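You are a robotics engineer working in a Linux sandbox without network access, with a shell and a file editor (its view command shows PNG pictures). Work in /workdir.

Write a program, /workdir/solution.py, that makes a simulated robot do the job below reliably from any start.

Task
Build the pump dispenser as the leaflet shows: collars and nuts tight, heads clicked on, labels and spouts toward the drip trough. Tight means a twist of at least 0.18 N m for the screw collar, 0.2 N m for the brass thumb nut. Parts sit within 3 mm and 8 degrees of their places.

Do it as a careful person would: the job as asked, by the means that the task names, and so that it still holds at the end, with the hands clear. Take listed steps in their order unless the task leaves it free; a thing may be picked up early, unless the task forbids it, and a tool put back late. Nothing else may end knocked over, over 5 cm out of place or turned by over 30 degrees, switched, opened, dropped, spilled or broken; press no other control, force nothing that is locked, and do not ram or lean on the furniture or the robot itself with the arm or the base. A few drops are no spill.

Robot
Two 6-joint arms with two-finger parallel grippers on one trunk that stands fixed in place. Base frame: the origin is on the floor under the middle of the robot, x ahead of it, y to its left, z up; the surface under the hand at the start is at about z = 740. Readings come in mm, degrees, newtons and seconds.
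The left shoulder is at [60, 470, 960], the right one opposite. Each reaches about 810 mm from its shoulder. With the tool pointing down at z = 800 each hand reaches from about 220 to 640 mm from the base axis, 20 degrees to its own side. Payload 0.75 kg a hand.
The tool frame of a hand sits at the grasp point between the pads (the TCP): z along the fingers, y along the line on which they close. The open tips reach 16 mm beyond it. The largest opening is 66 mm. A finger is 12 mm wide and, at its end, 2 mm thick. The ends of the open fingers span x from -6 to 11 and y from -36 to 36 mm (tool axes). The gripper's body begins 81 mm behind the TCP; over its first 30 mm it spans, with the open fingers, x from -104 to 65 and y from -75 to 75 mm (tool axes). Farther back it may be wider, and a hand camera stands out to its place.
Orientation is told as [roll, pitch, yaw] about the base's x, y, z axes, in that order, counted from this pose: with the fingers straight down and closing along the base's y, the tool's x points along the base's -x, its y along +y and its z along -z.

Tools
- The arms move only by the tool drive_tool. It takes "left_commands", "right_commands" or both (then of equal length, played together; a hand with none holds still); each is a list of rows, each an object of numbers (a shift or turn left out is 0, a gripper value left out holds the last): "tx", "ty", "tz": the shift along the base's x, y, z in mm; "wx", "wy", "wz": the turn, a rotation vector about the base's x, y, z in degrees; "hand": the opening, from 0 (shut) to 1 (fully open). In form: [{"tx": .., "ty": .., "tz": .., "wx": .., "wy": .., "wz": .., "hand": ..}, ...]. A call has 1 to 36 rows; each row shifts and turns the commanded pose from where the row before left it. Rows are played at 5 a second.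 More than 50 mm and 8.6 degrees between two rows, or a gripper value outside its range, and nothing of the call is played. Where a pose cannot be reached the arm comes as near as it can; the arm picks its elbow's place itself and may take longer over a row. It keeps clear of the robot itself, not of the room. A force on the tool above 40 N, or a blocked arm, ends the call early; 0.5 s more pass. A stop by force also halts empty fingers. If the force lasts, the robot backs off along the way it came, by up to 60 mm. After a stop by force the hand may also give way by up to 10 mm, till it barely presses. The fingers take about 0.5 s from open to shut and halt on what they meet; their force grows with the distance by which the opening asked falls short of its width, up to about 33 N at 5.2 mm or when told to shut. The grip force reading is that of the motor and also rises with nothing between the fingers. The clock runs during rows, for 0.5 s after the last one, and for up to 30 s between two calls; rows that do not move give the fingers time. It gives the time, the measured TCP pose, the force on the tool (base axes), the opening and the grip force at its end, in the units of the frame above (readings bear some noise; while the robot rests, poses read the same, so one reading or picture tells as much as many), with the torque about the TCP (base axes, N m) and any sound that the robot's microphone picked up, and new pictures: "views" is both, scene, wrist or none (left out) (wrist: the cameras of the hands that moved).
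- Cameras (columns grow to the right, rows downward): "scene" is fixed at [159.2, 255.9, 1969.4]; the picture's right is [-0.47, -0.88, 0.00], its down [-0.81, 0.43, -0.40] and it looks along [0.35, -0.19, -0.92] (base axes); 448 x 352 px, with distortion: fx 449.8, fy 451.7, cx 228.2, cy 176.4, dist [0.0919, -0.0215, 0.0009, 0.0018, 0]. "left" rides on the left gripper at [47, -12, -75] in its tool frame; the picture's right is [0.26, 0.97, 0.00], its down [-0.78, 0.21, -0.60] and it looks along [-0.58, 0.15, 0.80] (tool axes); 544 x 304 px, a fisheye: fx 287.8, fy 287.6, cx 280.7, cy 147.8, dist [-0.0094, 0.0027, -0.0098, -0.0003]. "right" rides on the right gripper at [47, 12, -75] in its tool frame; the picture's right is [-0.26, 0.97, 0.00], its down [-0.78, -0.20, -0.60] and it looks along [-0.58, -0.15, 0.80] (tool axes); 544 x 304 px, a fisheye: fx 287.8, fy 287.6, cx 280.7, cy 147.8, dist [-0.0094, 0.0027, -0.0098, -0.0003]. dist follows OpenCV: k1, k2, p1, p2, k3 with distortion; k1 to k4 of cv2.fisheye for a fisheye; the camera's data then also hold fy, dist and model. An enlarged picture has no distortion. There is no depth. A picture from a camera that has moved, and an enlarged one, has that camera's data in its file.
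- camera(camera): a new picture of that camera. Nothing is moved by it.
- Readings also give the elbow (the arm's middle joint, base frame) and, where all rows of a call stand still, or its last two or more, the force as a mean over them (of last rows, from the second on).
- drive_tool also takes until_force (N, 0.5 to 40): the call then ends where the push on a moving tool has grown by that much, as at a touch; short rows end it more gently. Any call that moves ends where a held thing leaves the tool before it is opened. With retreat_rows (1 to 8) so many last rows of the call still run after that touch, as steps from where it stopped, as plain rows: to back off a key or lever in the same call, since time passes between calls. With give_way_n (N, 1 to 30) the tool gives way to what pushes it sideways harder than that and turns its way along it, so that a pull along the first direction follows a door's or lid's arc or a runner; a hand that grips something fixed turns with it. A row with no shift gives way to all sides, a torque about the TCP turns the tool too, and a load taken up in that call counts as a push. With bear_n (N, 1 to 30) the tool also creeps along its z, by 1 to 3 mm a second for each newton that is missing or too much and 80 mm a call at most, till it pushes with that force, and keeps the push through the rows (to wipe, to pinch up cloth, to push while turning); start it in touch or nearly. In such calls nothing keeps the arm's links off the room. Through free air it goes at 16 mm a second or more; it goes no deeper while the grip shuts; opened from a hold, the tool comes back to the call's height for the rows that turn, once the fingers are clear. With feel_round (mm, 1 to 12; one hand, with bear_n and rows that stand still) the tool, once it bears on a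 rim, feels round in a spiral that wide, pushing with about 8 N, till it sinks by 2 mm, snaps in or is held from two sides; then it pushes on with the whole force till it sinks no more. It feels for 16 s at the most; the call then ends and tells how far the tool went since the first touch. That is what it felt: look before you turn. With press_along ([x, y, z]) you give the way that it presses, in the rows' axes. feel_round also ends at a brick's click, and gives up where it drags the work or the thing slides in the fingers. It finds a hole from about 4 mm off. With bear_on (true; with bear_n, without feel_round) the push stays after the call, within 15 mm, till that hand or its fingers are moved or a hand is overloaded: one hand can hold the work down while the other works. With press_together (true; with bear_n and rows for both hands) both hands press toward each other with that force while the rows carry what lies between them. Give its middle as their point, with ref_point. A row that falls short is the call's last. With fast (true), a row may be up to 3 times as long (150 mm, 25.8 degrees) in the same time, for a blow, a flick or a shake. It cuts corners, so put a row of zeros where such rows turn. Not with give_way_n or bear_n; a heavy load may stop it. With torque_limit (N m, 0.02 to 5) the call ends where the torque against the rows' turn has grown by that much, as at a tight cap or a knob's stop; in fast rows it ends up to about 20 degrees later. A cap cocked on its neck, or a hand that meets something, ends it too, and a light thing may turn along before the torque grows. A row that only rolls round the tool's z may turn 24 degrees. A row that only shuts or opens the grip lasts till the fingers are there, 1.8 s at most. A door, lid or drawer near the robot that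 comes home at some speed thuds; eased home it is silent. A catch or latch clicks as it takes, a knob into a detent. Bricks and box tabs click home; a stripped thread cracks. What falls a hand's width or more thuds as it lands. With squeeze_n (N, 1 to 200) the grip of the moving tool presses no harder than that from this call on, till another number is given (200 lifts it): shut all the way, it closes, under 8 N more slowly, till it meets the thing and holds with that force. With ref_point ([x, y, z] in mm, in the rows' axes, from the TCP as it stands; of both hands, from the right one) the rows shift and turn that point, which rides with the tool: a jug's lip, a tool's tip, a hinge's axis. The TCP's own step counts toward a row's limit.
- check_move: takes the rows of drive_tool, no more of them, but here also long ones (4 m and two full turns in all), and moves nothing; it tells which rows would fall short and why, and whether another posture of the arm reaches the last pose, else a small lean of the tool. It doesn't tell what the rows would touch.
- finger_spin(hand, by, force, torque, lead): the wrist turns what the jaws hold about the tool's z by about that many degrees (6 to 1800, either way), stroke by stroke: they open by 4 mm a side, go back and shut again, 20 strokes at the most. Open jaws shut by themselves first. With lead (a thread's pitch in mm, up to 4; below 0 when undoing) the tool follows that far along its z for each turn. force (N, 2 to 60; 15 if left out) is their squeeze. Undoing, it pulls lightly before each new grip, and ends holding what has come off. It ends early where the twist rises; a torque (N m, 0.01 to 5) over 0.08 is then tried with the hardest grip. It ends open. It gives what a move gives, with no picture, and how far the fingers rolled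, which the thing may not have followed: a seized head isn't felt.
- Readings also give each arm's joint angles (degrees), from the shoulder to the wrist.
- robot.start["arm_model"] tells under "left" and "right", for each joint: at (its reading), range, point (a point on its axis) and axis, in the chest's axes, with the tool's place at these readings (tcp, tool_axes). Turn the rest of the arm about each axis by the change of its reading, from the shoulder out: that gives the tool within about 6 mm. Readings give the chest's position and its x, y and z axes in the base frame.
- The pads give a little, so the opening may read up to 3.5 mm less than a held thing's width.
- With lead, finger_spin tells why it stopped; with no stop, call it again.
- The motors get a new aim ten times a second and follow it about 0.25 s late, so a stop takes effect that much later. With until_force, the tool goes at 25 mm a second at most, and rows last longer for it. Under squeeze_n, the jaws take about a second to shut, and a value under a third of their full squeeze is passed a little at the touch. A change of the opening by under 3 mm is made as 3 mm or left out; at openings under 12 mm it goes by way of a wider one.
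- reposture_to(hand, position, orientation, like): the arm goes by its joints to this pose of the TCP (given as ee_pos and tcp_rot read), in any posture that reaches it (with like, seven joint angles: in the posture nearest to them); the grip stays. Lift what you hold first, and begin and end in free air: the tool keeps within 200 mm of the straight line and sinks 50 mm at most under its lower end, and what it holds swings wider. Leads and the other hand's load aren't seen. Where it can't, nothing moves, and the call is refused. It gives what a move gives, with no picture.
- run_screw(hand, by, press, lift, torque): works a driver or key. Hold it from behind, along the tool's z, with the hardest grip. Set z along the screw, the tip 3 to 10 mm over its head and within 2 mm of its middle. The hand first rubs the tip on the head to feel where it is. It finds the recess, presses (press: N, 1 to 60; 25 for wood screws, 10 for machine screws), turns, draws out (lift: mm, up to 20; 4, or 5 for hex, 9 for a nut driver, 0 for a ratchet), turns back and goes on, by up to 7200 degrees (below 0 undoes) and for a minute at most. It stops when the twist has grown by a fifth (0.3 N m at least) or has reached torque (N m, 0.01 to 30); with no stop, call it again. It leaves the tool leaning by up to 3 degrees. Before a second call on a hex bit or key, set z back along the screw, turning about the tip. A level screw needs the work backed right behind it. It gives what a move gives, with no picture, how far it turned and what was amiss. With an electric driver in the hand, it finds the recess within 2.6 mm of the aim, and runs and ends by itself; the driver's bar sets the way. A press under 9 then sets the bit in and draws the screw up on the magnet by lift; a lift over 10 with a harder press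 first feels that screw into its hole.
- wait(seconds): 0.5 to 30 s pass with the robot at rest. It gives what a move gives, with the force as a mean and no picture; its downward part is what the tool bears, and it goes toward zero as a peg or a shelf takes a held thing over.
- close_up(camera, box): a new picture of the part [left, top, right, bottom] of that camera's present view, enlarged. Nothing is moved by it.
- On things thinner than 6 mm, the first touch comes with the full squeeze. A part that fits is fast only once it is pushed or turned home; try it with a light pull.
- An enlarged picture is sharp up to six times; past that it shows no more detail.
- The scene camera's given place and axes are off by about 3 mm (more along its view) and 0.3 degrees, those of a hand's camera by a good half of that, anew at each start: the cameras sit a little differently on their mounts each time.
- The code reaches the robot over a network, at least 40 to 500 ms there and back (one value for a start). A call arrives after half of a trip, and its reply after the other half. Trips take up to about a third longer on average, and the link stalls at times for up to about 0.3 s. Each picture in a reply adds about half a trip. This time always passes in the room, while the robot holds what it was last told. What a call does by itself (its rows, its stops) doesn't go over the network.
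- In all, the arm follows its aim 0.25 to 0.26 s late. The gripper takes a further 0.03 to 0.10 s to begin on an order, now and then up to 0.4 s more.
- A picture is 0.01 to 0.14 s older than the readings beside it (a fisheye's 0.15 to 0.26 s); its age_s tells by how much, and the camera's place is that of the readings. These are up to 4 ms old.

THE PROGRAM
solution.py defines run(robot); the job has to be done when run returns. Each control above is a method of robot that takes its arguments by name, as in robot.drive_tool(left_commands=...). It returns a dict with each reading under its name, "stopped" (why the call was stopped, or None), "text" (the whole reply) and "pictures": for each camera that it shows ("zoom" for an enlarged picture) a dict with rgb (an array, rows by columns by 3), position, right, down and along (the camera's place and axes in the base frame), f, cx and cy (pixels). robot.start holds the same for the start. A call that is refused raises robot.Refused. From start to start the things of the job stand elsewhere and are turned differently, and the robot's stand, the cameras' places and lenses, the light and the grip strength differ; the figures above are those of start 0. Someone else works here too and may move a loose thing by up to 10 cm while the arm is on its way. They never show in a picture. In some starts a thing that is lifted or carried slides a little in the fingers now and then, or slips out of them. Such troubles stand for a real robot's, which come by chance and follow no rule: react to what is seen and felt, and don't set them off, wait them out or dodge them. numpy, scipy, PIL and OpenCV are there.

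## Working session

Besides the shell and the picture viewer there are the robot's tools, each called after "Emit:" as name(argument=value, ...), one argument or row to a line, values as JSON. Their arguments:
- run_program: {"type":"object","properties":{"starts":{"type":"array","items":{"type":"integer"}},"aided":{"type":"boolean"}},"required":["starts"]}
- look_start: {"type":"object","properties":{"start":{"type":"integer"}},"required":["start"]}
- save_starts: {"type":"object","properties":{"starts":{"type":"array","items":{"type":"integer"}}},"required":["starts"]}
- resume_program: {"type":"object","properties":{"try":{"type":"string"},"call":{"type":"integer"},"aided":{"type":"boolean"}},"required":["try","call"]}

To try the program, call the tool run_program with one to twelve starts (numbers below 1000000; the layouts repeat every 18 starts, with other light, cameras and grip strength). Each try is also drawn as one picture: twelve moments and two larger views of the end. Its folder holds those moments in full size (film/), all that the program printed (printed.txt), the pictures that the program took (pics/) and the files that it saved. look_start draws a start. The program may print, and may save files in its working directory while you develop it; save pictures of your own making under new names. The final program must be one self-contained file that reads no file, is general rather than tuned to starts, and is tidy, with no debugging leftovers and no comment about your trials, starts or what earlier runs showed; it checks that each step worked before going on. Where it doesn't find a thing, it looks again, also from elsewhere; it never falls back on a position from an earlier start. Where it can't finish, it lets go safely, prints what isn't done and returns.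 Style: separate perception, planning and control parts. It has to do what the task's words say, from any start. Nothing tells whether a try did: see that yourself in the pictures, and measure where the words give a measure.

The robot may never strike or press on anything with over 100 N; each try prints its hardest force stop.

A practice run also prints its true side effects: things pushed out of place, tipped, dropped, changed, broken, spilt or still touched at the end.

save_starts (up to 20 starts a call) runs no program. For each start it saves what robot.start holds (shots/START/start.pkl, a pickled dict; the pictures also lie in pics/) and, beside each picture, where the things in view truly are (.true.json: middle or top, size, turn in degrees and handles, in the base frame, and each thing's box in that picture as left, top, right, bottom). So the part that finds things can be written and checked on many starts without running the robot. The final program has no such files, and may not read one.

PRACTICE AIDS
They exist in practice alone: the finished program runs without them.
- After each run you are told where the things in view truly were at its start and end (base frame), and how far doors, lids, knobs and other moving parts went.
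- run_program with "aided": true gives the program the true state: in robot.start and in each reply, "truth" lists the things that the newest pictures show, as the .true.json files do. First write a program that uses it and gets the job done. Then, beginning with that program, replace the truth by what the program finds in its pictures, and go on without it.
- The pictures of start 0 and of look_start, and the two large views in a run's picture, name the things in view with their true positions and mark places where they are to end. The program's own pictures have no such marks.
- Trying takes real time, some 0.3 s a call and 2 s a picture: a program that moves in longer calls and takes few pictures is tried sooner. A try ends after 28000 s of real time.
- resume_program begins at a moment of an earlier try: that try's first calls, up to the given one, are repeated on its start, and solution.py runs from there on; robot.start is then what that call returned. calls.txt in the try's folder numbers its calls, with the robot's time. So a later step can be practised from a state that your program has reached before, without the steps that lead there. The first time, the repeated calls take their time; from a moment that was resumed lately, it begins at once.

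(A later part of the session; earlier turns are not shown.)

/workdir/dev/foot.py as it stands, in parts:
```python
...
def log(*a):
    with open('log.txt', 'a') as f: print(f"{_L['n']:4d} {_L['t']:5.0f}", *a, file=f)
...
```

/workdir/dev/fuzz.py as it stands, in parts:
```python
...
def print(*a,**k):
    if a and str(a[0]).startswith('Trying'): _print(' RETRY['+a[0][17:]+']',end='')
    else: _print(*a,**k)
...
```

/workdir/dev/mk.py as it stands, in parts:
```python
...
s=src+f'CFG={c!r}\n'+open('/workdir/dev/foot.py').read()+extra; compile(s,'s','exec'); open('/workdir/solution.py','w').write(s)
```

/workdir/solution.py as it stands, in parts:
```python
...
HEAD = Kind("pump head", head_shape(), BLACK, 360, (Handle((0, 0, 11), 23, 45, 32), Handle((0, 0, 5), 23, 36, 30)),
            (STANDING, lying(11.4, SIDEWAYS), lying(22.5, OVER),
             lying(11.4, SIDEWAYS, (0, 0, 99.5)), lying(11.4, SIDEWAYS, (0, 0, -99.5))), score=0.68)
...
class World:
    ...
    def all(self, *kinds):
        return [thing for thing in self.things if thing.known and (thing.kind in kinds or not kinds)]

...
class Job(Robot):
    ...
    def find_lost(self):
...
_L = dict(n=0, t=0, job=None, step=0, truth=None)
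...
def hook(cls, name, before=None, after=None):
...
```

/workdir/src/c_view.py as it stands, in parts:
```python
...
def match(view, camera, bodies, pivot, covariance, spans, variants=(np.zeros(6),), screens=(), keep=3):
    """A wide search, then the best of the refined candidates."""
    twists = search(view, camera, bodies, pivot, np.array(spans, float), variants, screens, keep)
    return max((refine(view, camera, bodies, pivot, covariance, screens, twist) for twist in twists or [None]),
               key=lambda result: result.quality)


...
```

```bash
cd /workdir; cat dev/mk.py; cat > dev/x14.py <<'E'
hook(Robot, 'search_for', lambda s, t: t.refuted.extend([np.eye(4)] * 3))
def _again(s, r, x, a, p):
    _L['k'] = _L.get('k', 0) + 1
    x.lost = True; s.find_lost()
    if _L['k'] == 2:
        for t in s.world.all(HEAD)[:2]: t.lost = True; s.find_lost()
        raise RuntimeError('enough')
hook(Robot, 'set_down', lambda s, a, p: a.hand.held, _again)
E
python dev/mk.py resume=051_start126:638 until=13 extra=dev/x14.py; tail -5 solution.py
```

```text
# mk.py final | mk.py [resume=folder:call] [until=n] [skip=a,b] [strict=1] [extra=file]
import sys,glob
src=''.join(open(f).read() for f in sorted(glob.glob('/workdir/src/*.py')))
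if sys.argv[1:]==['final']: open('/workdir/solution.py','w').write(src.rstrip()+'\n'); sys.exit()
c=dict(a.split('=') for a in sys.argv[1:]); extra=open(c.pop('extra')).read() if 'extra' in c else ''
if 'resume' in c: f,n=c['resume'].split(':'); c['resume']=glob.glob(f'/workdir/runs/{f}*')[0]+f'/ck/{n}.pkl'; c['call']=int(n); open(c['resume'])
for k in ('until','p','rows'):
    if k in c: c[k]=int(c[k])
if 'skip' in c: c['skip']=[int(x) for x in c['skip'].split(',')]
s=src+f'CFG={c!r}\n'+open('/workdir/dev/foot.py').read()+extra; compile(s,'s','exec'); open('/workdir/solution.py','w').write(s)
    x.lost = True; s.find_lost()
    if _L['k'] == 2:
        for t in s.world.all(HEAD)[:2]: t.lost = True; s.find_lost()
        raise RuntimeError('enough')
hook(Robot, 'set_down', lambda s, a, p: a.hand.held, _again)
```

Emit:
resume_program(
  try="051_start126",
  call=638,
  aided=true,
)

```text
start 126: the program ran to its end; ended at 1253 s after 131 calls; force stops 0; side effects: none; picture: runs/053_start126/film.png
truly, at the start (base frame, mm): dispenser stand middle [573.0, 53.0, 812.0], turned -85.0 degrees; drip trough middle [405.0, 40.0, 749.0], turned -104.0 degrees; shampoo flask middle [511.0, 243.0, 793.0], turned -111.0 degrees; dip tube middle [670.0, 391.0, 821.0], turned -85.0 degrees; conditioner flask middle [437.0, 247.0, 793.0], turned -67.0 degrees; dip tube middle [674.0, 331.0, 821.0], turned -85.0 degrees; body wash flask middle [589.0, 296.0, 793.0], turned -93.0 degrees; dip tube middle [679.0, 271.0, 821.0], turned -85.0 degrees; locking bar middle [641.0, -311.0, 762.0], turned -94.0 degrees; screw collar middle [396.0, -146.0, 748.0], turned -64.0 degrees; pump head middle [541.0, -118.0, 751.0], turned -113.0 degrees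; screw collar middle [433.0, -206.0, 748.0], turned -99.0 degrees; pump head middle [510.0, -194.0, 751.0], turned -115.0 degrees; screw collar middle [327.0, -158.0, 748.0], turned -59.0 degrees; pump head middle [423.0, -276.0, 751.0], turned -108.0 degrees; brass thumb nut middle [358.0, -360.0, 747.0], turned -124.0 degrees
truly, at the end (base frame, mm): dispenser stand middle [408.0, 192.0, 812.0], turned -79.0 degrees; drip trough middle [374.0, 186.0, 759.0], turned -79.0 degrees; shampoo flask middle [415.0, 261.0, 803.0], turned -80.0 degrees; dip tube middle [415.0, 260.0, 829.0], turned 24.0 degrees; conditioner flask middle [428.0, 196.0, 803.0], turned -80.0 degrees; dip tube middle [428.0, 196.0, 829.0], turned -54.0 degrees; body wash flask middle [441.0, 131.0, 803.0], turned -79.0 degrees; dip tube middle [441.0, 131.0, 829.0], turned -64.0 degrees; locking bar middle [428.0, 196.0, 866.0], turned -79.0 degrees; screw collar middle [441.0, 131.0, 853.0], turned 166.0 degrees; pump head middle [541.0, -118.0, 751.0], turned -113.0 degrees; screw collar middle [428.0, 196.0, 853.0], turned 4.0 degrees; pump head middle [510.0, -194.0, 751.0], turned -115.0 degrees; screw collar middle [415.0, 261.0, 853.0], turned -4.0 degrees; pump head middle [423.0, -276.0, 751.0], turned -108.0 degrees; brass thumb nut middle [406.0, 306.0, 878.0], turned 102.0 degrees
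```

```bash
cd /workdir; grep -v "move\|opening\|miss" runs/053_start126/log.txt | cut -c1-150
```

```text
 638     0 resumed; drift [np.float64(0.06), np.float64(1.15)]
 638     0 STEP 13 ck
 638     0 RECOVER ck ['nut']
 643  1036   look 0.2s  | lea98 hea95 hea94 hea95
 643  1036   find nut 0.81 [ 590. -264.  740.] -44 0
 645  1039   look 0.2s  | lea96 hea86 hea95
 645  1039   find nut 0.74 [ 590. -264.  740.] -85 0
 645  1039 PICK right nut [ 590. -264.  740.] cost 0.9 tilt 12
 648  1044   look 0.4s  nut 0.62 d0.5/0.4 | lea95
 650  1047   look 0.1s  nut 0.64 d0.3/0.1 | lea95
 652  1048   look 0.1s  nut 0.63 d0.4/0.2 | lea94
 656  1057   look 0.4s  nut 0.73 d0.6/0.9 | sta77 tro91
 660  1062   look 0.7s  nut 0.64 d0.6/0.2 | sta71 tro82 sha86 con73 nut76
 660  1062 SETDOWN [316.3  80.1] 
 663  1069   look 0.4s  | sta75 tro89 sha79 bod82 con70 bar76 tub65 tub69
 663  1069   find nut 0.58 [316.  80. 740.] 4 0
 665  1073   look 0.7s  | sta69 tro78 rac86 sha78 bod68 con78 bar87 tub66 col52 hea83 hea86 hea82
 665  1073   find nut 0.69 [316.  79. 740.] 41 0
 665  1073 PICK left nut [327.  11. 740.] cost 1.9 tilt 0
 668  1080   look 0.5s  nut 0.60 d0.8/0.3 | sta79 tro52
 670  1083   look 0.3s  nut 0.57 d0.3/0.1 | 
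 672  1085   look 0.4s  nut 0.56 d0.4/0.1 | 
 674  1087   look 0.3s  nut 0.57 d0.1/0.1 | 
 676  1089   look 0.3s  nut 0.57 d0.3/0.1 | 
 678  1092 INSERT nut ck
 680  1097   look 0.5s  nut 0.75 d0.2/2.4 stand -1.00 d1.3/0.3 | tro92 bar77
 682  1100   look 0.5s  nut 0.71 d0.1/0.5 stand -1.00 d0.6/0.2 | bar76 tub66
 684  1102   look 0.3s  nut 0.72 d0.1/0.3 stand -1.00 d0.3/0.1 | bar80 tub69
 686  1103   look 0.3s  nut 0.73 d0.0/0.2 stand -1.00 d0.2/0.0 | bar82 tub70
 689  1107   look 0.5s  nut 0.73 d2.5/1.0 stand -1.00 d0.2/0.0 | bar83 tub63
 691  1109   look 0.4s  nut 0.62 d0.7/1.2 stand -1.00 d0.1/0.1 | bar78 tub72
 693  1111   look 0.4s  nut 0.66 d0.3/0.2 stand -1.00 d0.2/0.0 | bar83 tub71
 694  1113 FINISH nut ck [-0.2  0.   6.1]
 699  1119   look 0.6s  nut 0.61 d0.7/0.1 stand -1.00 d0.2/0.2 | bar92 tub74
 707  1135   look 0.5s  nut 0.67 d0.3/0.2 stand -1.00 d0.5/0.1 | bar89 tub72
 714  1150   look 0.6s  nut 0.65 d0.6/0.1 stand -1.00 d0.6/0.1 | bar88 tub74
 721  1165   look 0.5s  nut 0.62 d0.4/0.1 stand -1.00 d0.5/0.1 | bar88 tub75
 729  1181   look 0.6s  nut 0.58 d0.3/0.2 stand -1.00 d0.4/0.2 | bar89 tub73
 737  1198   look 0.5s  nut 0.63 d1.0/0.2 stand -1.00 d0.5/0.2 | bar91 tub74
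 745  1214   look 0.5s  nut 0.64 d0.7/0.1 stand -1.00 d0.8/0.1 | bar91 tub76
 753  1229   look 0.5s  nut 0.62 d0.4/0.1 stand -1.00 d0.3/0.1 | bar90 tub78
 769  1253   look 1.0s  nut 0.54 d0.8/0.6 stand -1.00 d0.9/0.1 | rac82 bod71 bar89 tub64 tub69 col72 col34
 769  1253 DONE nut [ 0.2  0.   1.1 -0.   0.3  0. ]
 769  1253   truth [([19.8, 112.3], [870.0, 885.0], -179)]
 769  1253 STEP 14 ck
 769  1253 END left [ 0.5 -0.2  0.4 -1.9 -1.  -2.3  0.   0.4 -1.1  0.4  0.3 -0. ] right [-1.2 -0.1 -0.   3.7 -0.8  0.2  0.   0.2 -0.8  0.4  1.7 -0. ]
```

```bash
cd /workdir; cat > dev/quals.py <<'E'
import re,glob,collections,numpy as np,sys
D=collections.defaultdict(lambda: collections.defaultdict(list))
for f in sorted(glob.glob('/workdir/runs/'+sys.argv[1]+'/log.txt')):
    run=f.split('/')[-2]; cur=None
    for l in open(f):
        m=re.match(r' *(\d+) +\d+ PICK (\w+) (\w+)',l)
        if m: cur=(m[3],m[2])
        if 'opening 0' in l: cur=None
        m=re.match(r' *(\d+) +\d+ +look \S+ +(\w+) ([\d.]+)',l)
        if m and cur and m[2]==cur[0]: D[cur[0]][run+cur[1][0]].append((float(m[3]),int(m[1])))
for k,v in D.items():
    med=sorted((round(np.median([a for a,_ in x]),2),r,min(x)) for r,x in v.items())
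    print(k,len(med),'median',med[len(med)//2][0],' '.join(f'{a} {r} {m}' for a,r,m in med[:5]))
E
python dev/quals.py '0[345]*'
```

```text
troug 90 median 0.96 0.74 040_start67l (0.65, 80) 0.86 037_start98l (0.74, 96) 0.87 033_start47l (0.0, 36) 0.87 041_start83l (0.72, 106) 0.91 034_start63l (0.5, 112)
shamp 83 median 0.76 0.36 050_start120l (0.31, 380) 0.68 040_start123l (0.66, 158) 0.68 045_start123l (0.67, 25) 0.7 045_start65l (0.69, 23) 0.7 051_start136l (0.67, 134)
condi 83 median 0.73 0.63 037_start58l (0.61, 38) 0.66 050_start111l (0.63, 146) 0.67 041_start86l (0.59, 503) 0.68 050_start112l (0.63, 40) 0.68 050_start121l (0.64, 171)
colla 143 median 0.82 0.73 051_start124r (0.71, 317) 0.76 051_start132l (0.63, 469) 0.77 037_start38r (0.7, 280) 0.77 040_start116l (0.72, 319) 0.77 041_start70r (0.73, 299)
body 78 median 0.76 0.67 045_start43l (0.64, 40) 0.68 033_start48l (0.64, 40) 0.68 040_start97l (0.63, 59) 0.69 050_start120l (0.63, 56) 0.7 032_start49l (0.66, 38)
tube 73 median 0.73 0.68 036_start54l (0.5, 274) 0.68 037_start59l (0.58, 204) 0.68 040_start123l (0.6, 237) 0.68 051_start124l (0.63, 217) 0.69 051_start135l (0.68, 205)
bar 139 median 0.96 0.79 041_start85r (0.79, 544) 0.79 050_start122r (0.78, 566) 0.8 037_start50r (0.77, 513) 0.8 050_start121r (0.78, 552) 0.81 037_start53r (0.79, 492)
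nut 137 median 0.61 0.45 051_start126r (0.38, 748) 0.55 037_start66l (0.52, 646) 0.56 034_start61r (0.04, 750) 0.56 040_start42r (0.55, 568) 0.56 040_start57l (0.56, 602)
head 133 median 0.85 0.8 032_start105l (0.73, 836) 0.8 034_start60l (0.67, 970) 0.8 034_start61l (0.66, 1067) 0.8 041_start70r (0.75, 59) 0.8 051_start132r (0.76, 899)
```

```bash
cd /workdir; cp -r src keep/src_v15; python dev/mk.py drop=shamp,condi,body,troug,tube,colla,bar,nut,head p=16 rows=20
```

```text
(no output)
```

Emit:
run_program(
  starts=[200,201,202,203,204,205,206,207,208,209,210,211],
  aided=true,
)

```text
start 200: the program ran to its end; ended at 1879 s after 998 calls; force stops 0; side effects: none; picture: runs/054_start200/film.png
truly, at the start (base frame, mm): dispenser stand middle [519.0, 119.0, 812.0], turned -85.0 degrees; drip trough middle [387.0, 90.0, 749.0], turned -62.0 degrees; shampoo flask middle [548.0, 372.0, 793.0], turned -76.0 degrees; dip tube middle [646.0, 431.0, 821.0], turned -89.0 degrees; conditioner flask middle [333.0, 358.0, 793.0], turned -67.0 degrees; dip tube middle [647.0, 371.0, 821.0], turned -89.0 degrees; body wash flask middle [386.0, 490.0, 793.0], turned -52.0 degrees; dip tube middle [648.0, 311.0, 821.0], turned -89.0 degrees; locking bar middle [637.0, -196.0, 762.0], turned -76.0 degrees; screw collar middle [400.0, -96.0, 748.0], turned -71.0 degrees; pump head middle [482.0, -94.0, 751.0], turned -93.0 degrees; screw collar middle [413.0, -165.0, 748.0], turned -80.0 degrees; pump head middle [481.0, -164.0, 751.0], turned -87.0 degrees; screw collar middle [487.0, -212.0, 748.0], turned -85.0 degrees; pump head middle [551.0, -210.0, 751.0], turned -80.0 degrees; brass thumb nut middle [419.0, -253.0, 747.0],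 turned -47.0 degrees
truly, at the end (base frame, mm): dispenser stand middle [432.0, 253.0, 812.0], turned -76.0 degrees; drip trough middle [399.0, 245.0, 759.0], turned -76.0 degrees; shampoo flask middle [437.0, 322.0, 803.0], turned -78.0 degrees; dip tube middle [437.0, 322.0, 829.0], turned -65.0 degrees; conditioner flask middle [452.0, 258.0, 803.0], turned -78.0 degrees; body wash flask middle [468.0, 193.0, 803.0], turned -78.0 degrees; dip tube middle [467.0, 193.0, 829.0], turned -152.0 degrees; locking bar middle [452.0, 258.0, 866.0], turned 103.0 degrees; screw collar middle [468.0, 193.0, 853.0], turned -170.0 degrees; pump head middle [435.0, 254.0, 897.0], turned -77.0 degrees; screw collar middle [452.0, 258.0, 853.0], turned -5.0 degrees; pump head middle [450.0, 189.0, 897.0], turned -77.0 degrees; screw collar middle [437.0, 322.0, 853.0], turned -36.0 degrees; pump head middle [419.0, 318.0, 897.0], turned -77.0 degrees; brass thumb nut middle [426.0, 366.0, 878.0], turned 106.0 degrees; brass thumb nut middle [479.0, 149.0, 878.0], turned 143.0 degrees
Trying again, as the screw collar slipped out of the fingers.
Trying again, as the screw collar slipped out of the fingers.
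Trying again, as the locking bar slipped out of the fingers.
Trying again, as the thumb nut slipped out of the fingers.
Trying again, as the thumb nut slipped out of the fingers.
The dispenser is built.

start 201: the program ran to its end; ended at 1727 s after 1035 calls; force stops 0; side effects: none; picture: runs/054_start201/film.png
truly, at the start (base frame, mm): dispenser stand middle [586.0, 109.0, 812.0], turned -91.0 degrees; drip trough middle [419.0, 79.0, 749.0], turned -120.0 degrees; shampoo flask middle [476.0, 312.0, 793.0], turned -67.0 degrees; dip tube middle [660.0, 425.0, 821.0], turned -84.0 degrees; conditioner flask middle [383.0, 288.0, 793.0], turned -114.0 degrees; dip tube middle [666.0, 365.0, 821.0], turned -84.0 degrees; body wash flask middle [519.0, 458.0, 793.0], turned -75.0 degrees; dip tube middle [672.0, 305.0, 821.0], turned -84.0 degrees; locking bar middle [599.0, -230.0, 762.0], turned -96.0 degrees; screw collar middle [427.0, -58.0, 748.0], turned -101.0 degrees; pump head middle [557.0, -68.0, 751.0], turned -95.0 degrees; screw collar middle [375.0, -65.0, 748.0], turned -100.0 degrees; pump head middle [473.0, -137.0, 751.0], turned -134.0 degrees; screw collar middle [388.0, -184.0, 748.0], turned -125.0 degrees; pump head middle [455.0, -212.0, 751.0], turned -78.0 degrees; brass thumb nut middle [533.0, -282.0, 747.0], turned -128.0 degrees
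truly, at the end (base frame, mm): dispenser stand middle [420.0, 197.0, 812.0], turned -88.0 degrees; drip trough middle [386.0, 197.0, 759.0], turned -88.0 degrees; shampoo flask middle [438.0, 264.0, 803.0], turned -89.0 degrees; dip tube middle [439.0, 264.0, 829.0], turned -46.0 degrees; conditioner flask middle [441.0, 197.0, 803.0], turned -89.0 degrees; body wash flask middle [443.0, 132.0, 803.0], turned -89.0 degrees; dip tube middle [443.0, 132.0, 829.0], turned 59.0 degrees; locking bar middle [441.0, 198.0, 866.0], turned -88.0 degrees; screw collar middle [443.0, 132.0, 853.0], turned 101.0 degrees; pump head middle [423.0, 196.0, 897.0], turned -89.0 degrees; screw collar middle [441.0, 197.0, 853.0], turned 67.0 degrees; pump head middle [420.0, 264.0, 897.0], turned -89.0 degrees; screw collar middle [438.0, 264.0, 853.0], turned 18.0 degrees; pump head middle [425.0, 132.0, 897.0], turned -89.0 degrees; brass thumb nut middle [445.0, 86.0, 878.0], turned 83.0 degrees; brass thumb nut middle [437.0, 309.0, 878.0], turned -118.0 degrees
Trying again, as the dip tube slipped out of the fingers.
Trying again, as the screw collar is not where it was.
Trying again, as the screw collar slipped out of the fingers.
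Trying again, as the thumb nut slipped out of the fingers.
Trying again, as the thumb nut slipped out of the fingers.
Trying again, as the pump head slipped out of the fingers.
Trying again, as the pump head slipped out of the fingers.
The dispenser is built.

start 202: the program ran to its end; ended at 2167 s after 1099 calls; force stops 0; side effects: none; picture: runs/054_start202/film.png
truly, at the start (base frame, mm): dispenser stand middle [580.0, 42.0, 812.0], turned -122.0 degrees; drip trough middle [393.0, 44.0, 749.0], turned -84.0 degrees; shampoo flask middle [374.0, 190.0, 793.0], turned -101.0 degrees; dip tube middle [596.0, 430.0, 821.0], turned -103.0 degrees; conditioner flask middle [564.0, 234.0, 793.0], turned -72.0 degrees; dip tube middle [582.0, 372.0, 821.0], turned -103.0 degrees; body wash flask middle [336.0, 383.0, 793.0], turned -79.0 degrees; dip tube middle [568.0, 313.0, 821.0], turned -103.0 degrees; locking bar middle [602.0, -252.0, 762.0], turned -82.0 degrees; screw collar middle [376.0, -132.0, 748.0], turned -83.0 degrees; pump head middle [519.0, -137.0, 751.0], turned -95.0 degrees; screw collar middle [445.0, -146.0, 748.0], turned -71.0 degrees; pump head middle [473.0, -209.0, 751.0], turned -104.0 degrees; screw collar middle [329.0, -241.0, 748.0], turned -73.0 degrees; pump head middle [513.0, -309.0, 751.0], turned -106.0 degrees; brass thumb nut middle [450.0, -362.0, 747.0], turned -94.0 degrees
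truly, at the end (base frame, mm): dispenser stand middle [430.0, 168.0, 812.0], turned -129.0 degrees; drip trough middle [404.0, 190.0, 759.0], turned 51.0 degrees; shampoo flask middle [488.0, 207.0, 803.0], turned -129.0 degrees; conditioner flask middle [446.0, 155.0, 803.0], turned -130.0 degrees; dip tube middle [488.0, 207.0, 829.0], turned -131.0 degrees; body wash flask middle [404.0, 104.0, 803.0], turned -130.0 degrees; dip tube middle [405.0, 104.0, 829.0], turned -134.0 degrees; locking bar middle [447.0, 156.0, 866.0], turned 51.0 degrees; screw collar middle [404.0, 104.0, 853.0], turned -7.0 degrees; pump head middle [432.0, 167.0, 898.0], turned -130.0 degrees; screw collar middle [446.0, 155.0, 853.0], turned -21.0 degrees; pump head middle [474.0, 218.0, 897.0], turned -129.0 degrees; screw collar middle [488.0, 207.0, 853.0], turned 155.0 degrees; pump head middle [391.0, 115.0, 899.0], turned -130.0 degrees; brass thumb nut middle [517.0, 242.0, 878.0], turned 163.0 degrees; brass thumb nut middle [375.0, 68.0, 878.0], turned -61.0 degrees
Trying again, as the shampoo flask slipped out of the fingers.
Trying again, as the thumb nut is not where it was.
Trying again, as the thumb nut slipped out of the fingers.
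Trying again, as the thumb nut slipped out of the fingers.
Trying again, as the pump head slipped out of the fingers.
The dispenser is built.

start 203: the program ran to its end; ended at 1948 s after 1020 calls; force stops 1, the hardest at 40 N; side effects: none; picture: runs/054_start203/film.png
truly, at the start (base frame, mm): dispenser stand middle [520.0, 39.0, 812.0], turned -94.0 degrees; drip trough middle [404.0, 86.0, 749.0], turned -93.0 degrees; shampoo flask middle [478.0, 259.0, 793.0], turned -94.0 degrees; dip tube middle [646.0, 275.0, 821.0], turned -90.0 degrees; conditioner flask middle [339.0, 258.0, 793.0], turned -97.0 degrees; dip tube middle [646.0, 215.0, 821.0], turned -90.0 degrees; body wash flask middle [348.0, 332.0, 793.0], turned -83.0 degrees; dip tube middle [647.0, 155.0, 821.0], turned -90.0 degrees; locking bar middle [608.0, -258.0, 762.0], turned -82.0 degrees; screw collar middle [345.0, -108.0, 748.0], turned -69.0 degrees; pump head middle [635.0, -62.0, 751.0], turned -99.0 degrees; screw collar middle [383.0, -191.0, 748.0], turned -83.0 degrees; pump head middle [523.0, -167.0, 751.0], turned -58.0 degrees; screw collar middle [437.0, -199.0, 748.0], turned -89.0 degrees; pump head middle [513.0, -322.0, 751.0], turned -103.0 degrees; brass thumb nut middle [324.0, -294.0, 747.0], turned -79.0 degrees
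truly, at the end (base frame, mm): dispenser stand middle [449.0, 223.0, 812.0], turned -84.0 degrees; drip trough middle [415.0, 221.0, 759.0], turned -84.0 degrees; shampoo flask middle [462.0, 291.0, 803.0], turned -86.0 degrees; dip tube middle [462.0, 291.0, 829.0], turned 47.0 degrees; conditioner flask middle [469.0, 226.0, 803.0], turned -84.0 degrees; dip tube middle [470.0, 226.0, 829.0], turned -147.0 degrees; body wash flask middle [476.0, 160.0, 803.0], turned -85.0 degrees; dip tube middle [476.0, 160.0, 829.0], turned 4.0 degrees; locking bar middle [470.0, 226.0, 866.0], turned -84.0 degrees; screw collar middle [476.0, 160.0, 853.0], turned 42.0 degrees; pump head middle [458.0, 158.0, 898.0], turned -83.0 degrees; screw collar middle [469.0, 226.0, 853.0], turned 0.0 degrees; pump head middle [452.0, 224.0, 897.0], turned -84.0 degrees; screw collar middle [462.0, 291.0, 853.0], turned -16.0 degrees; pump head middle [444.0, 289.0, 896.0], turned -84.0 degrees; brass thumb nut middle [457.0, 337.0, 878.0], turned 155.0 degrees
Trying again, as the drip trough is not where it was.
Trying again, as the drip trough slipped out of the fingers.
Trying again, as the drip trough slipped out of the fingers.
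Trying again, as the left arm stopped: stopped in row 1 (left hand): the force on the tool passed its limit at 40 N (the readings are from after the stop); the commanded pose is now the measured one.
Trying again, as the thumb nut slipped out of the fingers.
Trying again, as the pump head slipped out of the fingers.
Trying again, as the pump head slipped out of the fingers.
Trying again, as the pump head does not sit right.
The dispenser is built.

start 204: the program ran to its end; ended at 223 s after 129 calls; force stops 0; side effects: none; picture: runs/054_start204/film.png
truly, at the start (base frame, mm): dispenser stand middle [575.0, 65.0, 812.0], turned -82.0 degrees; drip trough middle [431.0, 36.0, 749.0], turned -104.0 degrees; shampoo flask middle [429.0, 203.0, 793.0], turned -81.0 degrees; dip tube middle [567.0, 393.0, 821.0], turned -73.0 degrees; conditioner flask middle [469.0, 299.0, 793.0], turned -62.0 degrees; dip tube middle [584.0, 335.0, 821.0], turned -73.0 degrees; body wash flask middle [459.0, 393.0, 793.0], turned -127.0 degrees; dip tube middle [601.0, 278.0, 821.0], turned -73.0 degrees; locking bar middle [617.0, -270.0, 762.0], turned -87.0 degrees; screw collar middle [390.0, -129.0, 748.0], turned -72.0 degrees; pump head middle [570.0, -110.0, 751.0], turned -102.0 degrees; screw collar middle [458.0, -164.0, 748.0], turned -66.0 degrees; pump head middle [525.0, -218.0, 751.0], turned -87.0 degrees; screw collar middle [356.0, -204.0, 748.0], turned -108.0 degrees; pump head middle [455.0, -280.0, 751.0], turned -85.0 degrees; brass thumb nut middle [421.0, -344.0, 747.0], turned -82.0 degrees
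truly, at the end (base frame, mm): dispenser stand middle [333.0, 132.0, 812.0], turned -77.0 degrees; drip trough middle [217.0, 121.0, 749.0], turned -78.0 degrees; shampoo flask middle [343.0, 526.0, 762.0], turned -179.0 degrees; dip tube middle [567.0, 393.0, 821.0], turned -73.0 degrees; conditioner flask middle [520.0, 509.0, 793.0], turned -62.0 degrees; dip tube middle [584.0, 335.0, 821.0], turned -73.0 degrees; body wash flask middle [459.0, 393.0, 793.0], turned -127.0 degrees; dip tube middle [601.0, 278.0, 821.0], turned -73.0 degrees; locking bar middle [617.0, -270.0, 762.0], turned -87.0 degrees; screw collar middle [390.0, -129.0, 748.0], turned -72.0 degrees; pump head middle [570.0, -110.0, 751.0], turned -102.0 degrees; screw collar middle [458.0, -164.0, 748.0], turned -66.0 degrees; pump head middle [525.0, -218.0, 751.0], turned -87.0 degrees; screw collar middle [356.0, -204.0, 748.0], turned -108.0 degrees; pump head middle [455.0, -280.0, 751.0], turned -85.0 degrees; brass thumb nut middle [421.0, -344.0, 747.0], turned -82.0 degrees
Trying again, as the shampoo flask slipped out of the fingers.
Trying again, as the drip trough slipped out of the fingers.
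Trying again, as no drip trough can be taken to its place.
Trying again, as no drip trough can be taken to its place.
Trying again, as no drip trough can be taken to its place.
Trying again, as no drip trough can be taken to its place.
Trying again, as no drip trough can be taken to its place.
Trying again, as no drip trough can be taken to its place.
Trying again, as no drip trough can be taken to its place.
Trying again, as no drip trough can be taken to its place.
Trying again, as no drip trough can be taken to its place.
Trying again, as no drip trough can be taken to its place.
Trying again, as no drip trough can be taken to its place.
Trying again, as no drip trough can be taken to its place.
Trying again, as no drip trough can be taken to its place.
Trying again, as no drip trough can be taken to its place.
Trying again, as no drip trough can be taken to its place.
Trying again, as no drip trough can be taken to its place.
Trying again, as no drip trough can be taken to its place.
Trying again, as no drip trough can be taken to its place.
FAILED Setback('no drip trough can be taken to its place')
Not done: drip trough, shampoo flask, conditioner flask, body wash flask, dip tube, dip tube, dip tube, screw collar, screw collar, screw collar, locking bar, thumb nut, thumb nut, pump head, pump head, pump head.

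start 205: the program ran to its end; ended at 1919 s after 1130 calls; force stops 1, the hardest at 40 N; side effects: none; picture: runs/054_start205/film.png
truly, at the start (base frame, mm): dispenser stand middle [605.0, -96.0, 812.0], turned -104.0 degrees; drip trough middle [431.0, -25.0, 749.0], turned -80.0 degrees; shampoo flask middle [428.0, 123.0, 793.0], turned -94.0 degrees; dip tube middle [647.0, 240.0, 821.0], turned -95.0 degrees; conditioner flask middle [523.0, 93.0, 793.0], turned -78.0 degrees; dip tube middle [642.0, 180.0, 821.0], turned -95.0 degrees; body wash flask middle [432.0, 302.0, 793.0], turned -74.0 degrees; dip tube middle [638.0, 121.0, 821.0], turned -95.0 degrees; locking bar middle [629.0, -406.0, 762.0], turned -89.0 degrees; screw collar middle [392.0, -246.0, 748.0], turned -60.0 degrees; pump head middle [491.0, -267.0, 751.0], turned -72.0 degrees; screw collar middle [345.0, -309.0, 748.0], turned -84.0 degrees; pump head middle [509.0, -331.0, 751.0], turned -64.0 degrees; screw collar middle [429.0, -336.0, 748.0], turned -80.0 degrees; pump head middle [484.0, -406.0, 751.0], turned -79.0 degrees; brass thumb nut middle [329.0, -380.0, 747.0], turned -84.0 degrees
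truly, at the end (base frame, mm): dispenser stand middle [410.0, 198.0, 812.0], turned -91.0 degrees; drip trough middle [377.0, 199.0, 759.0], turned -91.0 degrees; shampoo flask middle [433.0, 264.0, 803.0], turned -92.0 degrees; dip tube middle [432.0, 263.0, 829.0], turned 16.0 degrees; conditioner flask middle [432.0, 197.0, 803.0], turned -92.0 degrees; body wash flask middle [430.0, 131.0, 803.0], turned -92.0 degrees; dip tube middle [430.0, 131.0, 829.0], turned -3.0 degrees; locking bar middle [432.0, 198.0, 866.0], turned 89.0 degrees; screw collar middle [430.0, 131.0, 853.0], turned 139.0 degrees; pump head middle [414.0, 264.0, 897.0], turned -91.0 degrees; screw collar middle [432.0, 197.0, 853.0], turned -148.0 degrees; pump head middle [414.0, 198.0, 898.0], turned -91.0 degrees; screw collar middle [433.0, 264.0, 853.0], turned 0.0 degrees; pump head middle [412.0, 131.0, 898.0], turned -91.0 degrees; brass thumb nut middle [430.0, 85.0, 878.0], turned -38.0 degrees; brass thumb nut middle [433.0, 309.0, 878.0], turned -138.0 degrees
Trying again, as the pump head slipped out of the fingers.
Trying again, as the left arm stopped: stopped in row 1 (left hand): the force on the tool passed its limit at 40 N (the readings are from after the stop); the commanded pose is now the measured one.
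Trying again, as the dip tube slipped out of the fingers.
Trying again, as the screw collar slipped out of the fingers.
Trying again, as the thumb nut slipped out of the fingers.
Trying again, as the pump head slipped out of the fingers.
The dispenser is built.

start 206: the program ran to its end; ended at 2109 s after 1147 calls; force stops 0; side effects: none; picture: runs/054_start206/film.png
truly, at the start (base frame, mm): dispenser stand middle [602.0, 42.0, 812.0], turned -90.0 degrees; drip trough middle [418.0, -40.0, 749.0], turned -82.0 degrees; shampoo flask middle [448.0, 170.0, 793.0], turned -61.0 degrees; dip tube middle [646.0, 364.0, 821.0], turned -100.0 degrees; conditioner flask middle [442.0, 251.0, 793.0], turned -109.0 degrees; dip tube middle [635.0, 305.0, 821.0], turned -100.0 degrees; body wash flask middle [447.0, 384.0, 793.0], turned -57.0 degrees; dip tube middle [624.0, 246.0, 821.0], turned -100.0 degrees; locking bar middle [648.0, -243.0, 762.0], turned -72.0 degrees; screw collar middle [474.0, -190.0, 748.0], turned -77.0 degrees; pump head middle [542.0, -132.0, 751.0], turned -119.0 degrees; screw collar middle [360.0, -205.0, 748.0], turned -123.0 degrees; pump head middle [501.0, -259.0, 751.0], turned -116.0 degrees; screw collar middle [496.0, -372.0, 748.0], turned -67.0 degrees; pump head middle [523.0, -321.0, 751.0], turned -92.0 degrees; brass thumb nut middle [339.0, -318.0, 747.0], turned -119.0 degrees
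truly, at the end (base frame, mm): dispenser stand middle [371.0, 138.0, 812.0], turned -95.0 degrees; drip trough middle [338.0, 142.0, 759.0], turned -95.0 degrees; shampoo flask middle [399.0, 201.0, 803.0], turned -95.0 degrees; dip tube middle [399.0, 201.0, 829.0], turned 86.0 degrees; conditioner flask middle [392.0, 136.0, 803.0], turned -97.0 degrees; dip tube middle [392.0, 136.0, 829.0], turned 176.0 degrees; body wash flask middle [386.0, 70.0, 803.0], turned -96.0 degrees; dip tube middle [386.0, 71.0, 829.0], turned -60.0 degrees; locking bar middle [392.0, 136.0, 866.0], turned -96.0 degrees; screw collar middle [386.0, 70.0, 853.0], turned -113.0 degrees; pump head middle [367.0, 72.0, 897.0], turned -96.0 degrees; screw collar middle [392.0, 136.0, 853.0], turned 160.0 degrees; pump head middle [374.0, 138.0, 897.0], turned -96.0 degrees; screw collar middle [399.0, 201.0, 853.0], turned -9.0 degrees; pump head middle [381.0, 203.0, 897.0], turned -96.0 degrees; brass thumb nut middle [382.0, 25.0, 878.0], turned -2.0 degrees
Trying again, as the conditioner flask slipped out of the fingers.
Trying again, as the drip trough slipped out of the fingers.
Trying again, as the dip tube slipped out of the fingers.
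Trying again, as the screw collar slipped out of the fingers.
Trying again, as the screw collar slipped out of the fingers.
Trying again, as the locking bar slipped out of the fingers.
Trying again, as the thumb nut slipped out of the fingers.
Trying again, as the pump head is not where it was.
Trying again, as the pump head slipped out of the fingers.
The dispenser is built.

start 207: the program ran to its end; ended at 1830 s after 1018 calls; force stops 0; side effects: none; picture: runs/054_start207/film.png
truly, at the start (base frame, mm): dispenser stand middle [582.0, 130.0, 812.0], turned -67.0 degrees; drip trough middle [382.0, 137.0, 749.0], turned -73.0 degrees; shampoo flask middle [349.0, 281.0, 793.0], turned -77.0 degrees; dip tube middle [657.0, 476.0, 821.0], turned -118.0 degrees; conditioner flask middle [443.0, 349.0, 793.0], turned -111.0 degrees; dip tube middle [629.0, 423.0, 821.0], turned -118.0 degrees; body wash flask middle [332.0, 439.0, 793.0], turned -79.0 degrees; dip tube middle [600.0, 370.0, 821.0], turned -118.0 degrees; locking bar middle [630.0, -169.0, 762.0], turned -97.0 degrees; screw collar middle [362.0, -54.0, 748.0], turned -98.0 degrees; pump head middle [437.0, -49.0, 751.0], turned -62.0 degrees; screw collar middle [447.0, -113.0, 748.0], turned -117.0 degrees; pump head middle [540.0, -144.0, 751.0], turned -68.0 degrees; screw collar middle [423.0, -179.0, 748.0], turned -59.0 degrees; pump head middle [488.0, -241.0, 751.0], turned -124.0 degrees; brass thumb nut middle [578.0, -329.0, 747.0], turned -74.0 degrees
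truly, at the end (base frame, mm): dispenser stand middle [462.0, 301.0, 812.0], turned -57.0 degrees; drip trough middle [433.0, 283.0, 759.0], turned -57.0 degrees; shampoo flask middle [443.0, 367.0, 803.0], turned -58.0 degrees; dip tube middle [516.0, 257.0, 829.0], turned -173.0 degrees; conditioner flask middle [479.0, 312.0, 803.0], turned -58.0 degrees; body wash flask middle [516.0, 257.0, 803.0], turned -57.0 degrees; dip tube middle [444.0, 367.0, 829.0], turned -133.0 degrees; locking bar middle [479.0, 312.0, 866.0], turned -57.0 degrees; screw collar middle [443.0, 367.0, 853.0], turned -165.0 degrees; pump head middle [428.0, 357.0, 897.0], turned -57.0 degrees; screw collar middle [516.0, 257.0, 853.0], turned -88.0 degrees; pump head middle [501.0, 247.0, 897.0], turned -57.0 degrees; screw collar middle [479.0, 312.0, 853.0], turned 64.0 degrees; pump head middle [464.0, 303.0, 897.0], turned -58.0 degrees; brass thumb nut middle [541.0, 218.0, 878.0], turned 127.0 degrees; brass thumb nut middle [418.0, 406.0, 878.0], turned 114.0 degrees
Trying again, as the screw collar is not where it was.
Trying again, as the thumb nut slipped out of the fingers.
Trying again, as the thumb nut slipped out of the fingers.
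Trying again, as the pump head slipped out of the fingers.
Trying again, as the pump head slipped out of the fingers.
The dispenser is built.

start 208: the program ran to its end; ended at 1781 s after 1021 calls; force stops 0; side effects: none; picture: runs/054_start208/film.png
truly, at the start (base frame, mm): dispenser stand middle [596.0, 97.0, 812.0], turned -105.0 degrees; drip trough middle [413.0, 89.0, 749.0], turned -82.0 degrees; shampoo flask middle [333.0, 155.0, 793.0], turned -57.0 degrees; dip tube middle [569.0, 437.0, 821.0], turned -70.0 degrees; conditioner flask middle [348.0, 287.0, 793.0], turned -89.0 degrees; dip tube middle [589.0, 381.0, 821.0], turned -70.0 degrees; body wash flask middle [452.0, 372.0, 793.0], turned -101.0 degrees; dip tube middle [609.0, 324.0, 821.0], turned -70.0 degrees; locking bar middle [683.0, -215.0, 762.0], turned -79.0 degrees; screw collar middle [389.0, -48.0, 748.0], turned -110.0 degrees; pump head middle [463.0, -69.0, 751.0], turned -76.0 degrees; screw collar middle [426.0, -161.0, 748.0], turned -114.0 degrees; pump head middle [569.0, -98.0, 751.0], turned -105.0 degrees; screw collar middle [493.0, -273.0, 748.0], turned -84.0 degrees; pump head middle [579.0, -184.0, 751.0], turned -48.0 degrees; brass thumb nut middle [437.0, -313.0, 747.0], turned -57.0 degrees
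truly, at the end (base frame, mm): dispenser stand middle [426.0, 188.0, 812.0], turned -108.0 degrees; drip trough middle [394.0, 199.0, 759.0], turned 72.0 degrees; shampoo flask middle [466.0, 244.0, 803.0], turned -108.0 degrees; dip tube middle [466.0, 244.0, 829.0], turned 44.0 degrees; conditioner flask middle [445.0, 181.0, 803.0], turned -108.0 degrees; body wash flask middle [425.0, 119.0, 803.0], turned -109.0 degrees; dip tube middle [426.0, 118.0, 829.0], turned -136.0 degrees; locking bar middle [447.0, 180.0, 866.0], turned -108.0 degrees; screw collar middle [425.0, 119.0, 853.0], turned -176.0 degrees; pump head middle [408.0, 124.0, 898.0], turned -107.0 degrees; screw collar middle [445.0, 181.0, 853.0], turned -142.0 degrees; pump head middle [428.0, 186.0, 898.0], turned -108.0 degrees; screw collar middle [466.0, 244.0, 853.0], turned -89.0 degrees; pump head middle [449.0, 250.0, 898.0], turned -107.0 degrees; brass thumb nut middle [411.0, 75.0, 878.0], turned 105.0 degrees; brass thumb nut middle [481.0, 288.0, 878.0], turned -166.0 degrees
Trying again, as the shampoo flask slipped out of the fingers.
Trying again, as the drip trough slipped out of the fingers.
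Trying again, as the screw collar slipped out of the fingers.
Trying again, as the thumb nut slipped out of the fingers.
Trying again, as the thumb nut slipped out of the fingers.
The dispenser is built.

start 209: the program ran to its end; ended at 829 s after 467 calls; force stops 0; side effects: none; picture: runs/054_start209/film.png
truly, at the start (base frame, mm): dispenser stand middle [601.0, 86.0, 812.0], turned -106.0 degrees; drip trough middle [420.0, 97.0, 749.0], turned -92.0 degrees; shampoo flask middle [341.0, 160.0, 793.0], turned -118.0 degrees; dip tube middle [617.0, 388.0, 821.0], turned -88.0 degrees; conditioner flask middle [533.0, 328.0, 793.0], turned -61.0 degrees; dip tube middle [619.0, 328.0, 821.0], turned -88.0 degrees; body wash flask middle [451.0, 304.0, 793.0], turned -85.0 degrees; dip tube middle [621.0, 268.0, 821.0], turned -88.0 degrees; locking bar middle [648.0, -272.0, 762.0], turned -65.0 degrees; screw collar middle [472.0, -71.0, 748.0], turned -74.0 degrees; pump head middle [589.0, -101.0, 751.0], turned -90.0 degrees; screw collar middle [372.0, -123.0, 748.0], turned -60.0 degrees; pump head middle [462.0, -121.0, 751.0], turned -89.0 degrees; screw collar middle [457.0, -223.0, 748.0], turned -127.0 degrees; pump head middle [484.0, -170.0, 751.0], turned -96.0 degrees; brass thumb nut middle [336.0, -213.0, 747.0], turned -127.0 degrees
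truly, at the end (base frame, mm): dispenser stand middle [397.0, 173.0, 812.0], turned -96.0 degrees; drip trough middle [364.0, 178.0, 759.0], turned -96.0 degrees; shampoo flask middle [425.0, 237.0, 803.0], turned -98.0 degrees; dip tube middle [426.0, 237.0, 829.0], turned -111.0 degrees; conditioner flask middle [419.0, 170.0, 803.0], turned -96.0 degrees; dip tube middle [419.0, 170.0, 829.0], turned 114.0 degrees; body wash flask middle [412.0, 105.0, 803.0], turned -97.0 degrees; dip tube middle [411.0, 105.0, 829.0], turned 24.0 degrees; locking bar middle [648.0, -272.0, 762.0], turned -65.0 degrees; screw collar middle [349.0, 477.0, 748.0], turned -98.0 degrees; pump head middle [589.0, -101.0, 751.0], turned -90.0 degrees; screw collar middle [281.0, 28.0, 748.0], turned -29.0 degrees; pump head middle [462.0, -121.0, 751.0], turned -89.0 degrees; pump head middle [484.0, -170.0, 751.0], turned -96.0 degrees; brass thumb nut middle [336.0, -213.0, 747.0], turned -127.0 degrees; brass thumb nut middle [519.0, -313.0, 747.0], turned -101.0 degrees
Trying again, as the shampoo flask slipped out of the fingers.
Trying again, as the body wash flask slipped out of the fingers.
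Trying again, as the screw collar slipped out of the fingers.
Trying again, as the screw collar slipped out of the fingers.
FAILED RuntimeError('the screw collar cannot be found')
Not done: screw collar, screw collar, screw collar, locking bar, thumb nut, thumb nut, pump head, pump head, pump head.

start 210: the program ran to its end; ended at 1885 s after 1080 calls; force stops 0; side effects: none; picture: runs/054_start210/film.png
truly, at the start (base frame, mm): dispenser stand middle [588.0, 26.0, 812.0], turned -67.0 degrees; drip trough middle [432.0, 11.0, 749.0], turned -101.0 degrees; shampoo flask middle [383.0, 222.0, 793.0], turned -64.0 degrees; dip tube middle [660.0, 373.0, 821.0], turned -120.0 degrees; conditioner flask middle [515.0, 229.0, 793.0], turned -116.0 degrees; dip tube middle [630.0, 321.0, 821.0], turned -120.0 degrees; body wash flask middle [490.0, 296.0, 793.0], turned -94.0 degrees; dip tube middle [600.0, 269.0, 821.0], turned -120.0 degrees; locking bar middle [695.0, -278.0, 762.0], turned -103.0 degrees; screw collar middle [387.0, -130.0, 748.0], turned -86.0 degrees; pump head middle [531.0, -148.0, 751.0], turned -109.0 degrees; screw collar middle [300.0, -76.0, 748.0], turned -113.0 degrees; pump head middle [451.0, -192.0, 751.0], turned -62.0 degrees; screw collar middle [355.0, -189.0, 748.0], turned -124.0 degrees; pump head middle [555.0, -308.0, 751.0], turned -85.0 degrees; brass thumb nut middle [396.0, -359.0, 747.0], turned -127.0 degrees
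truly, at the end (base frame, mm): dispenser stand middle [384.0, 197.0, 812.0], turned -64.0 degrees; drip trough middle [354.0, 182.0, 759.0], turned -64.0 degrees; shampoo flask middle [373.0, 265.0, 803.0], turned -64.0 degrees; dip tube middle [432.0, 146.0, 829.0], turned -138.0 degrees; conditioner flask middle [403.0, 206.0, 803.0], turned -65.0 degrees; dip tube middle [403.0, 206.0, 829.0], turned 24.0 degrees; body wash flask middle [432.0, 146.0, 803.0], turned -64.0 degrees; dip tube middle [373.0, 265.0, 829.0], turned 134.0 degrees; locking bar middle [403.0, 207.0, 866.0], turned -64.0 degrees; screw collar middle [403.0, 206.0, 853.0], turned -124.0 degrees; pump head middle [357.0, 257.0, 898.0], turned -63.0 degrees; screw collar middle [432.0, 146.0, 853.0], turned -98.0 degrees; pump head middle [416.0, 138.0, 898.0], turned -63.0 degrees; screw collar middle [373.0, 265.0, 853.0], turned -53.0 degrees; pump head middle [387.0, 198.0, 897.0], turned -64.0 degrees; brass thumb nut middle [354.0, 306.0, 878.0], turned 127.0 degrees
Trying again, as the drip trough slipped out of the fingers.
Trying again, as the dip tube slipped out of the fingers.
Trying again, as the screw collar slipped out of the fingers.
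Trying again, as the locking bar slipped out of the fingers.
The dispenser is built.

start 211: the program ran to its end; ended at 1965 s after 1059 calls; force stops 0; side effects: none; picture: runs/054_start211/film.png
truly, at the start (base frame, mm): dispenser stand middle [572.0, 29.0, 812.0], turned -93.0 degrees; drip trough middle [431.0, 65.0, 749.0], turned -97.0 degrees; shampoo flask middle [435.0, 235.0, 793.0], turned -69.0 degrees; dip tube middle [713.0, 344.0, 821.0], turned -104.0 degrees; conditioner flask middle [594.0, 311.0, 793.0], turned -81.0 degrees; dip tube middle [699.0, 285.0, 821.0], turned -104.0 degrees; body wash flask middle [454.0, 327.0, 793.0], turned -97.0 degrees; dip tube middle [685.0, 227.0, 821.0], turned -104.0 degrees; locking bar middle [644.0, -318.0, 762.0], turned -90.0 degrees; screw collar middle [455.0, -112.0, 748.0], turned -82.0 degrees; pump head middle [579.0, -145.0, 751.0], turned -86.0 degrees; screw collar middle [333.0, -133.0, 748.0], turned -123.0 degrees; pump head middle [560.0, -192.0, 751.0], turned -88.0 degrees; screw collar middle [340.0, -281.0, 748.0], turned -64.0 degrees; pump head middle [433.0, -291.0, 751.0], turned -73.0 degrees; brass thumb nut middle [527.0, -416.0, 747.0], turned -119.0 degrees
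truly, at the end (base frame, mm): dispenser stand middle [421.0, 189.0, 812.0], turned -92.0 degrees; drip trough middle [387.0, 191.0, 759.0], turned -92.0 degrees; shampoo flask middle [443.0, 254.0, 803.0], turned -93.0 degrees; dip tube middle [444.0, 255.0, 829.0], turned -2.0 degrees; conditioner flask middle [442.0, 189.0, 803.0], turned -93.0 degrees; dip tube middle [442.0, 189.0, 829.0], turned -19.0 degrees; body wash flask middle [440.0, 123.0, 803.0], turned -93.0 degrees; dip tube middle [440.0, 122.0, 829.0], turned -32.0 degrees; locking bar middle [442.0, 189.0, 866.0], turned -92.0 degrees; screw collar middle [442.0, 189.0, 853.0], turned -103.0 degrees; pump head middle [421.0, 123.0, 897.0], turned -92.0 degrees; screw collar middle [440.0, 123.0, 853.0], turned -178.0 degrees; pump head middle [424.0, 189.0, 897.0], turned -92.0 degrees; screw collar middle [443.0, 254.0, 853.0], turned -71.0 degrees; pump head middle [425.0, 255.0, 897.0], turned -92.0 degrees; brass thumb nut middle [438.0, 77.0, 878.0], turned 81.0 degrees
Trying again, as the drip trough slipped out of the fingers.
Trying again, as the screw collar slipped out of the fingers.
Trying again, as the locking bar slipped out of the fingers.
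Trying again, as the thumb nut slipped out of the fingers.
Trying again, as the thumb nut slipped out of the fingers.
The dispenser is built.
```

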